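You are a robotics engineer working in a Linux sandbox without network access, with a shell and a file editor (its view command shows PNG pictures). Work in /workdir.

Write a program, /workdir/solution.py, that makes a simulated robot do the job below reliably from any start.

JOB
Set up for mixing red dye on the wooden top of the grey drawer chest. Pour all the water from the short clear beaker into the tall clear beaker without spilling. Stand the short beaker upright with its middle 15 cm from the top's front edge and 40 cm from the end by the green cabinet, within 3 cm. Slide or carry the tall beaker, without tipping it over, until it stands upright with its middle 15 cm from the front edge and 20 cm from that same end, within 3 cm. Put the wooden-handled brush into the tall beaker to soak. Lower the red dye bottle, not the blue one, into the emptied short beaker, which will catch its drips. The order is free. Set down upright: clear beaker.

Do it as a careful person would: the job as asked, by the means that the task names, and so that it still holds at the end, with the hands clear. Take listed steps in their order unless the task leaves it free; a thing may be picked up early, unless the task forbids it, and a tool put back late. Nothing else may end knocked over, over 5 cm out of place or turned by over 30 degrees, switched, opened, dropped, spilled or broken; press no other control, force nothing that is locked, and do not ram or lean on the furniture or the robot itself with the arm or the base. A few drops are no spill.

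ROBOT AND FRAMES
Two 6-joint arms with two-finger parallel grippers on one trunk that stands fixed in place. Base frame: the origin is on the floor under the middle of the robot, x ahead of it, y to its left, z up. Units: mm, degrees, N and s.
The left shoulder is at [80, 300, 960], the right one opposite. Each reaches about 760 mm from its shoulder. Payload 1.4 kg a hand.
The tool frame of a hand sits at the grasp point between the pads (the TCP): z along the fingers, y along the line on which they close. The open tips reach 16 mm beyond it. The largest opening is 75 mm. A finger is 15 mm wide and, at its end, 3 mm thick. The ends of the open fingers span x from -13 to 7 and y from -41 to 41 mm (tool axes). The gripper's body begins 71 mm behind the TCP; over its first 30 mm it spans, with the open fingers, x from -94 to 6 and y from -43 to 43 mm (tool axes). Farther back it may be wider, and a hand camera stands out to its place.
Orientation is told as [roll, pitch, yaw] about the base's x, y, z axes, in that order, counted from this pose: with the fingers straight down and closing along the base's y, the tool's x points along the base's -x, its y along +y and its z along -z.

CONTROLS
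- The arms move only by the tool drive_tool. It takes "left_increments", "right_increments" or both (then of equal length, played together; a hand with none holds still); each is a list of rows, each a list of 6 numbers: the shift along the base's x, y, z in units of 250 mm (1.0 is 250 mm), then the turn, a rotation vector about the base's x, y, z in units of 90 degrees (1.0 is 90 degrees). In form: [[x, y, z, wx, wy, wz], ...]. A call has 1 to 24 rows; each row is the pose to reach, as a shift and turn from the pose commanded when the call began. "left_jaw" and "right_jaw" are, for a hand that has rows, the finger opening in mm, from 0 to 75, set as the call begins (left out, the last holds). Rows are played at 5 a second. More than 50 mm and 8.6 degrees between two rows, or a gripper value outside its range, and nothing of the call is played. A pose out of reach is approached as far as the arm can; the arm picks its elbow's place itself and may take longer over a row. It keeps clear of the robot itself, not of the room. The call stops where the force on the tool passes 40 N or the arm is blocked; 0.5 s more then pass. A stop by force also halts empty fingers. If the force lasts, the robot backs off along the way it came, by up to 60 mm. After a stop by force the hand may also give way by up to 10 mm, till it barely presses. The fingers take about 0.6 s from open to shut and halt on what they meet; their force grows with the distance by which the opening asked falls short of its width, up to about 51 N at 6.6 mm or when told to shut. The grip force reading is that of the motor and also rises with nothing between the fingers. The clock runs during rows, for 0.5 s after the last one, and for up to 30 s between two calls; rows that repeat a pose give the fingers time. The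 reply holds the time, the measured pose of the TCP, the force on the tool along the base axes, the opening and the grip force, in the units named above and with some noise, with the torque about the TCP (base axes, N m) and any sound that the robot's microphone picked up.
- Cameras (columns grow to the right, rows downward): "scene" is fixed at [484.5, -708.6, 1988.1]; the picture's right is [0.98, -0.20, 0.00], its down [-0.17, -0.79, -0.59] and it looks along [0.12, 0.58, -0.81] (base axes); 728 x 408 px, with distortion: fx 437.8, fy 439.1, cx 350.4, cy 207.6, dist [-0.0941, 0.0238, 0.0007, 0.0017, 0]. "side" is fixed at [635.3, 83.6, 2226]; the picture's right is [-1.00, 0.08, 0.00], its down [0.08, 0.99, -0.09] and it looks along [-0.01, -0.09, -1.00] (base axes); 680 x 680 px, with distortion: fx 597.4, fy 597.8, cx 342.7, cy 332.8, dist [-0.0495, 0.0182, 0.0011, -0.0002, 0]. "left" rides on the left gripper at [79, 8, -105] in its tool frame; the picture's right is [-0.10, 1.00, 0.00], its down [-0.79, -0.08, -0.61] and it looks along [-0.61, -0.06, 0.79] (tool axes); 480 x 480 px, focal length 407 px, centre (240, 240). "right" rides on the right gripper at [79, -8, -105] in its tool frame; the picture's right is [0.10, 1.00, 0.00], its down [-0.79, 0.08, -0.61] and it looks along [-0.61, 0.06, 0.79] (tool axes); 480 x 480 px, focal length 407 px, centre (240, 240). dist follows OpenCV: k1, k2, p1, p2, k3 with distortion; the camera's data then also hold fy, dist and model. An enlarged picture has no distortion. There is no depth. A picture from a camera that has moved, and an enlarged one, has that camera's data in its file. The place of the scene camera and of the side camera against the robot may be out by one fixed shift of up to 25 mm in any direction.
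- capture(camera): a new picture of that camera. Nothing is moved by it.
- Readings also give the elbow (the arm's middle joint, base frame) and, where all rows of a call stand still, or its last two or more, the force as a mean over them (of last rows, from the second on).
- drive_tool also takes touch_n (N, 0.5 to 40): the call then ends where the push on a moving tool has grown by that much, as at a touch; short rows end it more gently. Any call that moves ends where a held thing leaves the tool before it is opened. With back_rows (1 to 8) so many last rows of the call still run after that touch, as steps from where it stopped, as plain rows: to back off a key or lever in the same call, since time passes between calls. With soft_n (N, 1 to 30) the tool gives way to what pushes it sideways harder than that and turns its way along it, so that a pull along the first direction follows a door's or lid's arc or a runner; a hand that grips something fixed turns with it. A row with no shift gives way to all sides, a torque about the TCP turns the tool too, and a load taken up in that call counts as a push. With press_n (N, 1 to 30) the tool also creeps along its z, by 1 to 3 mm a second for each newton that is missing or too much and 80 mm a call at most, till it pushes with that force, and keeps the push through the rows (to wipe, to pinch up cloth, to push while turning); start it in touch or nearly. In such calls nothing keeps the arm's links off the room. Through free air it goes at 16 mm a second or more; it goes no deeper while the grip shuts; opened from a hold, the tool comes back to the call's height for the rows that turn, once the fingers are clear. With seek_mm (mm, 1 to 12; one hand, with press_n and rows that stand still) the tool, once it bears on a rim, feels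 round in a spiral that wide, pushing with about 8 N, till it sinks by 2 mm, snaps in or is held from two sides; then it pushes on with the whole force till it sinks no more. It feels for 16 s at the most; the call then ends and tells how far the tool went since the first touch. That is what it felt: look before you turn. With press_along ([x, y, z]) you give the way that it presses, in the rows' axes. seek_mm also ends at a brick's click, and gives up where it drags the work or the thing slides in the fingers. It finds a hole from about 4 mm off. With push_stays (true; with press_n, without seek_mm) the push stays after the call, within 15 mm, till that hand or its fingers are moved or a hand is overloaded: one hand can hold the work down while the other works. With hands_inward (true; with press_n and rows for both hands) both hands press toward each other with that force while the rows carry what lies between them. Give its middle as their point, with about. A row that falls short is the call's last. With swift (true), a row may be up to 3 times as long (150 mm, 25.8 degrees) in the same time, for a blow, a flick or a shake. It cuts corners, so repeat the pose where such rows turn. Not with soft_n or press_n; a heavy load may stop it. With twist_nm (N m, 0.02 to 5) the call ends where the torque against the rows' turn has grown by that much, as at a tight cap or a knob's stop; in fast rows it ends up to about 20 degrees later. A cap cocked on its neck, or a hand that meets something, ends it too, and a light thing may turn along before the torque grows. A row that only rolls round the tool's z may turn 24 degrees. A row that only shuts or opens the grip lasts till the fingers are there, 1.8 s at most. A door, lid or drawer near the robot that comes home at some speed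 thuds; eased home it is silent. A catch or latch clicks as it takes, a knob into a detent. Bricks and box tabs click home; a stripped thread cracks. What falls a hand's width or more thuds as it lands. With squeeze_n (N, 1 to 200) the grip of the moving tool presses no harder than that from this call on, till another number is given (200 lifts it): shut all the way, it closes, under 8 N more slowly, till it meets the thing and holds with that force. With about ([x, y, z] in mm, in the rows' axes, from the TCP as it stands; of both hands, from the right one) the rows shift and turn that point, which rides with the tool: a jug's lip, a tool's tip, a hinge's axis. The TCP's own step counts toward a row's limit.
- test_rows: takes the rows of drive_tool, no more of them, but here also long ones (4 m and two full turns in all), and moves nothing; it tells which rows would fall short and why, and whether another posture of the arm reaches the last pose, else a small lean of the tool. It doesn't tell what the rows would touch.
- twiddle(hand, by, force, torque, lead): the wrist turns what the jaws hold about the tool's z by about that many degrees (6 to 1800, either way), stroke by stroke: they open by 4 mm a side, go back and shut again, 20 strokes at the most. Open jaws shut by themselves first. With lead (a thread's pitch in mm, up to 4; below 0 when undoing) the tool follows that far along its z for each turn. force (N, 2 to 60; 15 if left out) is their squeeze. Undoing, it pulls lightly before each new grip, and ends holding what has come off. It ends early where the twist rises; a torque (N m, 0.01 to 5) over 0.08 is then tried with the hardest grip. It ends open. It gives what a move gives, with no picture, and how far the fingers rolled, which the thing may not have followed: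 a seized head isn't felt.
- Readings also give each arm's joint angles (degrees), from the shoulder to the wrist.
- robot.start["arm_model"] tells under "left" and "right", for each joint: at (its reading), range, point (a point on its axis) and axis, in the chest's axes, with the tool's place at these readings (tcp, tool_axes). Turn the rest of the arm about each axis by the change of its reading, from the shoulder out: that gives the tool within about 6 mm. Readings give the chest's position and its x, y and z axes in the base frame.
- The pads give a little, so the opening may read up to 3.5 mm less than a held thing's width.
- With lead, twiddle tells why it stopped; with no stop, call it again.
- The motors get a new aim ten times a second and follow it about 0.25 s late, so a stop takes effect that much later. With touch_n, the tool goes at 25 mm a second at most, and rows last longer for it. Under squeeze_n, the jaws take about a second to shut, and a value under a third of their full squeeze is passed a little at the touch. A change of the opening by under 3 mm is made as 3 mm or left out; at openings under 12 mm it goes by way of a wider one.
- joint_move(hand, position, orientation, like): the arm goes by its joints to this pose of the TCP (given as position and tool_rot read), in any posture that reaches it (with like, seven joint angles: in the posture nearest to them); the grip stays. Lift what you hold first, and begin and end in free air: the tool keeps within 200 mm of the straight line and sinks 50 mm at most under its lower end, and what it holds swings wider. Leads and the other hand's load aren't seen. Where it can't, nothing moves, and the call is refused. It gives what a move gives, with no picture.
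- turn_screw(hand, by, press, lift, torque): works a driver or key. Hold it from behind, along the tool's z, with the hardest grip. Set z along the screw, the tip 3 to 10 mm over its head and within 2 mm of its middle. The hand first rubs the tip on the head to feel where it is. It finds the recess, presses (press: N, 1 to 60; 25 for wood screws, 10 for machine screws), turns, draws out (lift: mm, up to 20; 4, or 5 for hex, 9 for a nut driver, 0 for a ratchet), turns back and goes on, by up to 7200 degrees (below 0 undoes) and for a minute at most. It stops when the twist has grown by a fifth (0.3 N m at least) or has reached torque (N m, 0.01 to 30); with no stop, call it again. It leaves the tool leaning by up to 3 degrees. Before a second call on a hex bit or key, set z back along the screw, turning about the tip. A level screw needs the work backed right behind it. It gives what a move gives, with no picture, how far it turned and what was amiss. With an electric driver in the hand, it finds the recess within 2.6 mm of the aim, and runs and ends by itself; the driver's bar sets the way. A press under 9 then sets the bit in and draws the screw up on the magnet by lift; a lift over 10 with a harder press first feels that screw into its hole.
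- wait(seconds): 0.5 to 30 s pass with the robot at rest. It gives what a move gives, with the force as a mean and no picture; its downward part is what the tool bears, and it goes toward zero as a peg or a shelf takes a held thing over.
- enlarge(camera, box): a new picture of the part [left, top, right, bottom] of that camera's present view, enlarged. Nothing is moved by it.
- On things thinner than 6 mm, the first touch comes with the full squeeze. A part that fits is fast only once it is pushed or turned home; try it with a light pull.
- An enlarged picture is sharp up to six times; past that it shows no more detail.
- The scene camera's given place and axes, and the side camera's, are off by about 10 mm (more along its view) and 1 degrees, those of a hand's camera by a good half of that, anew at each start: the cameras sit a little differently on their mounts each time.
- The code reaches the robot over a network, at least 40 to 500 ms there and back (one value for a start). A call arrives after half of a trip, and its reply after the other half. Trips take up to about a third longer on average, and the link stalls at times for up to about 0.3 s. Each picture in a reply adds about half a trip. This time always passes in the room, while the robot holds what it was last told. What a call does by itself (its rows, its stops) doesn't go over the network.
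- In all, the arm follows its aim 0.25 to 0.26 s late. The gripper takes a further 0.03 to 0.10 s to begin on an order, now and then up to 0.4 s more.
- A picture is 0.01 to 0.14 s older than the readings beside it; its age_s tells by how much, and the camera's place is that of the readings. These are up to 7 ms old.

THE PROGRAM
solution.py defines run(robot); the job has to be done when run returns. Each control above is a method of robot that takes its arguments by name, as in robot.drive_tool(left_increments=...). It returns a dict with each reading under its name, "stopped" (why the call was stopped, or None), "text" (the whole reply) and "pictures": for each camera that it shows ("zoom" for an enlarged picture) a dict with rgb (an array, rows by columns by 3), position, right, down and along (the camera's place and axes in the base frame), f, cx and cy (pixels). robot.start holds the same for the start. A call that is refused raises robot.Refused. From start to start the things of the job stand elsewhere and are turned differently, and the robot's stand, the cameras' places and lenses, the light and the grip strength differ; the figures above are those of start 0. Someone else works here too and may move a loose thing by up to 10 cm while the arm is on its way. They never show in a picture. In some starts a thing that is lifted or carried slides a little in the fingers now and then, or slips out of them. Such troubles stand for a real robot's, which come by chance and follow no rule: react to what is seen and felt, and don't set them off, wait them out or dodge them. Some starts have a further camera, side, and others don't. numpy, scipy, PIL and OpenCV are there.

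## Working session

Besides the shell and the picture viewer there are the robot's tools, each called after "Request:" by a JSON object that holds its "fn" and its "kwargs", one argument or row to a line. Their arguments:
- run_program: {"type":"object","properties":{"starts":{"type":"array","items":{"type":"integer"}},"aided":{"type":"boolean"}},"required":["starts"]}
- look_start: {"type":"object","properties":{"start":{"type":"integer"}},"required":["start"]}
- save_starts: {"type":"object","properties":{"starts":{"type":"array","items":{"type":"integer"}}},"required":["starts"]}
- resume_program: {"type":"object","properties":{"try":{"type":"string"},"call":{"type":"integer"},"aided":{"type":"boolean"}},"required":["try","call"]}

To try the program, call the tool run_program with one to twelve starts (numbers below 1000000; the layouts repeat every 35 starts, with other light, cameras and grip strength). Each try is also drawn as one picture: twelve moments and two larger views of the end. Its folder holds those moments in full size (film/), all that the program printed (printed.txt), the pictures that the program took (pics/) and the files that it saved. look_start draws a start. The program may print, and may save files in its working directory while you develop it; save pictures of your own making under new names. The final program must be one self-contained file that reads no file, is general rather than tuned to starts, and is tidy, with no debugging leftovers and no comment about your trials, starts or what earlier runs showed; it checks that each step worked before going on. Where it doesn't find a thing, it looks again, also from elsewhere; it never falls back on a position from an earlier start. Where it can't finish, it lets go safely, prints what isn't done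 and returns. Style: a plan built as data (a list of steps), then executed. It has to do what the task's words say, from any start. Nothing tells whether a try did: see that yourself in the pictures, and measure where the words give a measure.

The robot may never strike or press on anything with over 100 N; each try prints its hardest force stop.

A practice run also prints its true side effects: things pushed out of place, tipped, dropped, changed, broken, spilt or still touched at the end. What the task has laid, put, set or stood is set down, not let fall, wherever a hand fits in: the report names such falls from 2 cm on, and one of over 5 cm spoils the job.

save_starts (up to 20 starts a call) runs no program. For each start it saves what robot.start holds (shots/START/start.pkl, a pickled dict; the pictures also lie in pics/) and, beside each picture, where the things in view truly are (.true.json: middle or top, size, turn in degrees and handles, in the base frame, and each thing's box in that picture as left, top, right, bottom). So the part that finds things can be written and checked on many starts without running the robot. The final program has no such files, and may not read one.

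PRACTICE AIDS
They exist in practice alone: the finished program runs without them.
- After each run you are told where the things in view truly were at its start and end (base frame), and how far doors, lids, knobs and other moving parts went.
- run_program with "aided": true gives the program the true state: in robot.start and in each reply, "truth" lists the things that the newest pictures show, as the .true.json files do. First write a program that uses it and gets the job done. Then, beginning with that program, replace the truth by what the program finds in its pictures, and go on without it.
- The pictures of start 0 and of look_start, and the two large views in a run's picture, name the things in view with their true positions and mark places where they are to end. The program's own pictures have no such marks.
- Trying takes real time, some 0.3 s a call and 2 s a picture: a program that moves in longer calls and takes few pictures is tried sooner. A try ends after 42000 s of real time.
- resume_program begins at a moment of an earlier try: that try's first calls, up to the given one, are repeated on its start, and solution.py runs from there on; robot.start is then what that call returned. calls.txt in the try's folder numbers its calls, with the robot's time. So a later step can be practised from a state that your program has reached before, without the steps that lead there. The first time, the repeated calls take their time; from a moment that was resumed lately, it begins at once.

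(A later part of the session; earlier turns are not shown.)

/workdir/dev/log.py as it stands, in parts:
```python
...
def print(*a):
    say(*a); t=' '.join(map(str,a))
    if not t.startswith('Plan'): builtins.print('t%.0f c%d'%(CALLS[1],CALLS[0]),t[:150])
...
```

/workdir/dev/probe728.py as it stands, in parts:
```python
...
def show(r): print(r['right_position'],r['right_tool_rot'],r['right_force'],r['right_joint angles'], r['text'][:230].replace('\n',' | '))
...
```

View /workdir/runs/042_start749/film.png

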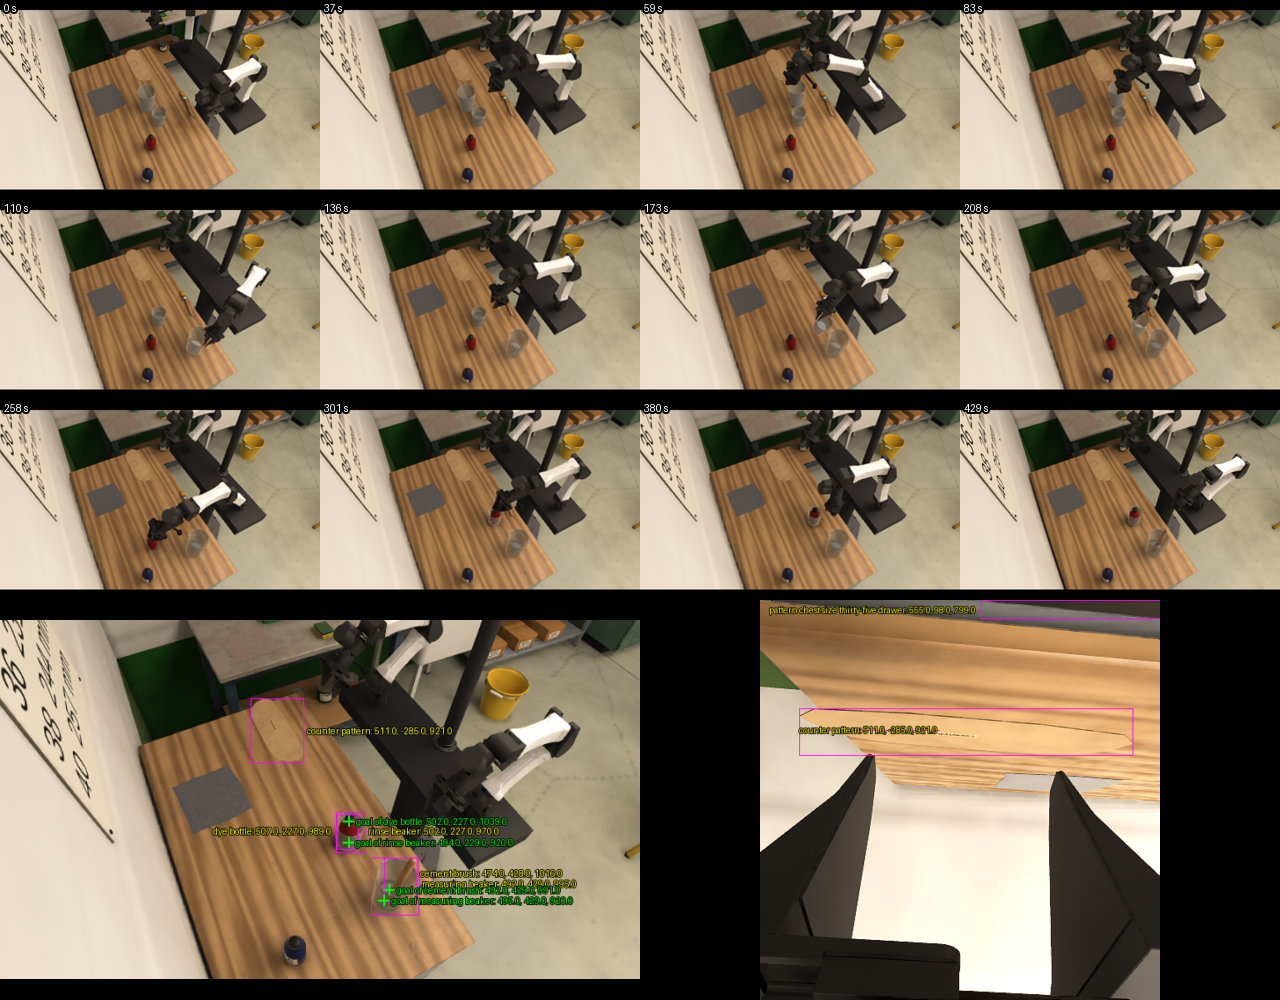

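```bash
cd /workdir; python3 - <<'E'
import glob,cv2,numpy as np
tiles=[]
for d in sorted(glob.glob('runs/040_*')+glob.glob('runs/042_*')):
    calls=[l.split()[-1] for l in open(d+'/calls.txt') if l[0].isdigit()]
    pics=[p for p in sorted(glob.glob(d+'/pics/*.png')) if '/000_' not in p]
    shots=[i for i,c in enumerate(calls) if c in('capture','enlarge')]
    assert len(shots)==len(pics),(d,len(shots),len(pics))
    w=max(i for i,c in enumerate(calls) if c=='wait')
    p=next(p for i,p in zip(shots,pics) if i>w)
    t=cv2.resize(cv2.imread(p),(260,260),interpolation=cv2.INTER_AREA); cv2.putText(t,d[-3:],(2,14),0,.5,(0,255,255),2); tiles.append(t)
cv2.imwrite('v/show.png',np.vstack([np.hstack(tiles[k:k+6]) for k in range(0,24,6)]))
E
grep -c "left the tool" runs/040_*/printed.txt runs/042_*/printed.txt | grep -v ":0"; cat runs/040_*/printed.txt runs/042_*/printed.txt | grep -v "^Plan" | cut -c1-70 | sed 's/row [0-9]* ([a-z]* hand)//' | sort | uniq -c; cmp solution.py runs/042_start754/solution.py && cmp solution.py runs/040_start731/solution.py && echo final-is-tested; awk 'length>100' solution.py; grep -nE "open\(|pickle|truth|imwrite|np\.load" solution.py; grep -nE "#.*\b(trial|try|tries|run|start [0-9])" solution.py
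```

```text
runs/040_start735/printed.txt:1
runs/040_start739/printed.txt:1
runs/042_start749/printed.txt:1
runs/042_start753/printed.txt:1
runs/042_start754/printed.txt:1
     24 All is done.
      2 Setback: no way to put the brush into the tall beaker
      1 Setback: stopped in : the force on the tool passed it
      1 Setback: stopped in : the held thing left the tool; 
      4 Setback: stopped in : the held thing left the tool; t
      1 Setback: the brush met the rim of the tall beaker
      1 Setback: the left hand does not get to its aim
      2 Setback: the short beaker has slid too far in the fingers to be raised
      1 Setback: the tall beaker did not end at its place
      1 Setback: the tall beaker is no longer where it stood
final-is-tested
19:# The top's frame starts at its front corner by the green cabinet: x runs along the
```

View /workdir/v/show.png

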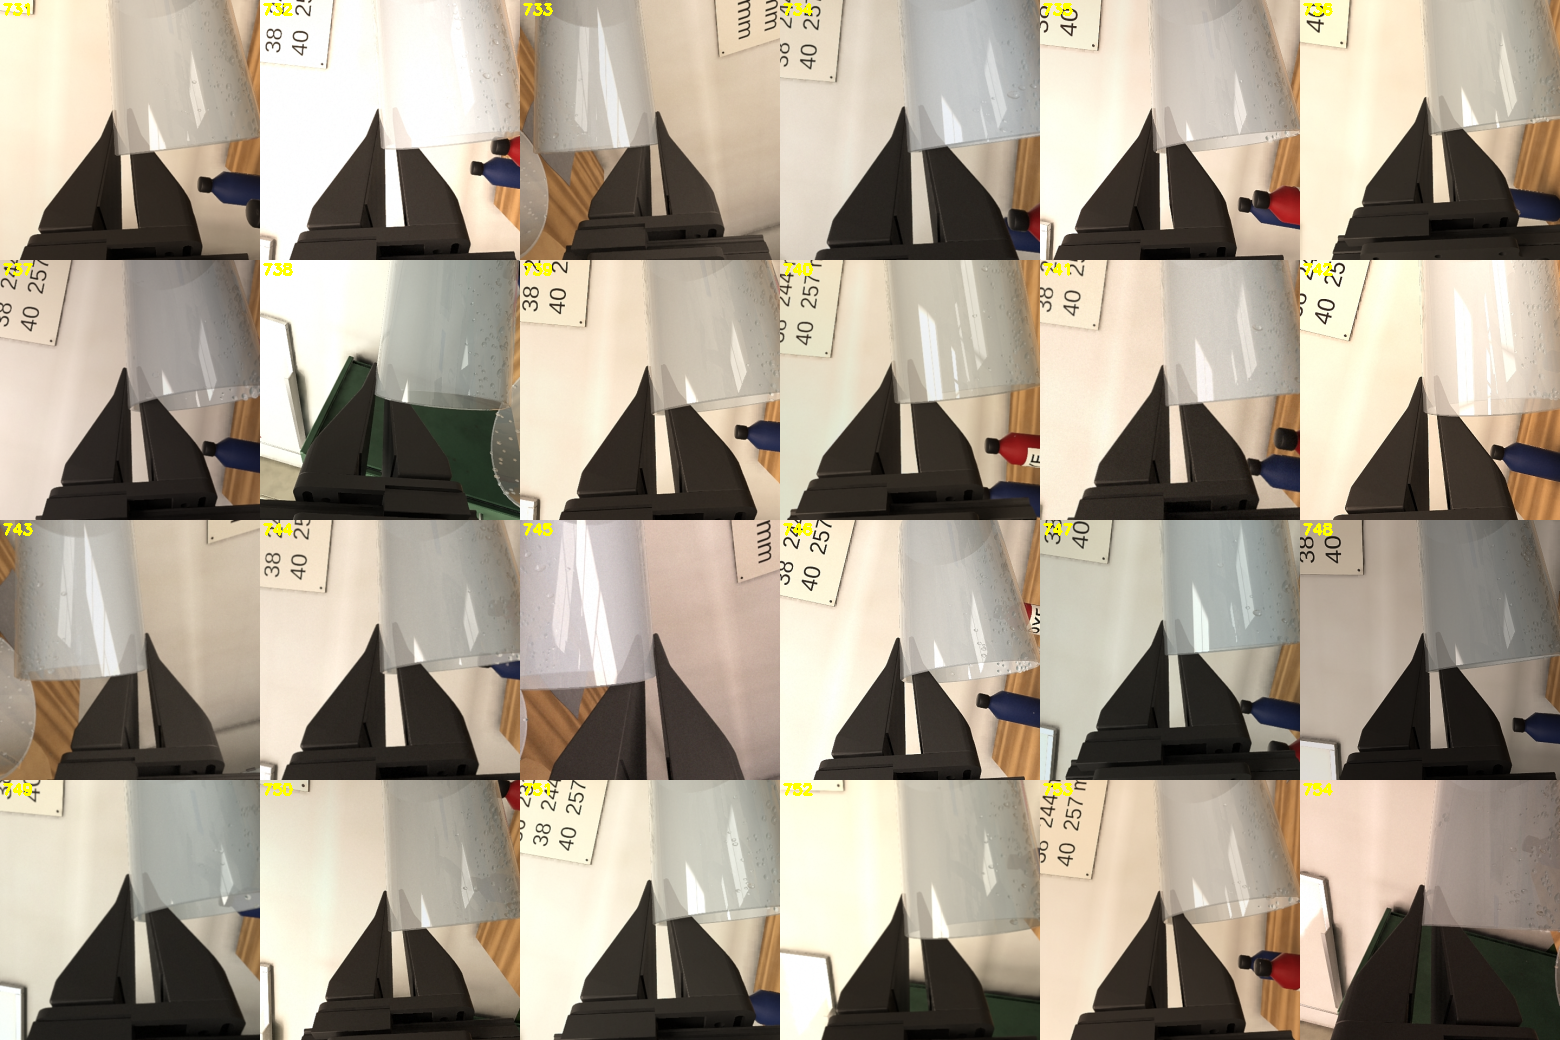

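```bash
cd /workdir; cmp solution.py runs/042_start754/solution.py && cmp solution.py runs/040_start731/solution.py && echo "solution.py is the tested build"; python3 -c "import solution; print(callable(solution.run))"; grep -c "development logging" solution.py
```

```text
solution.py is the tested build
True
0
```

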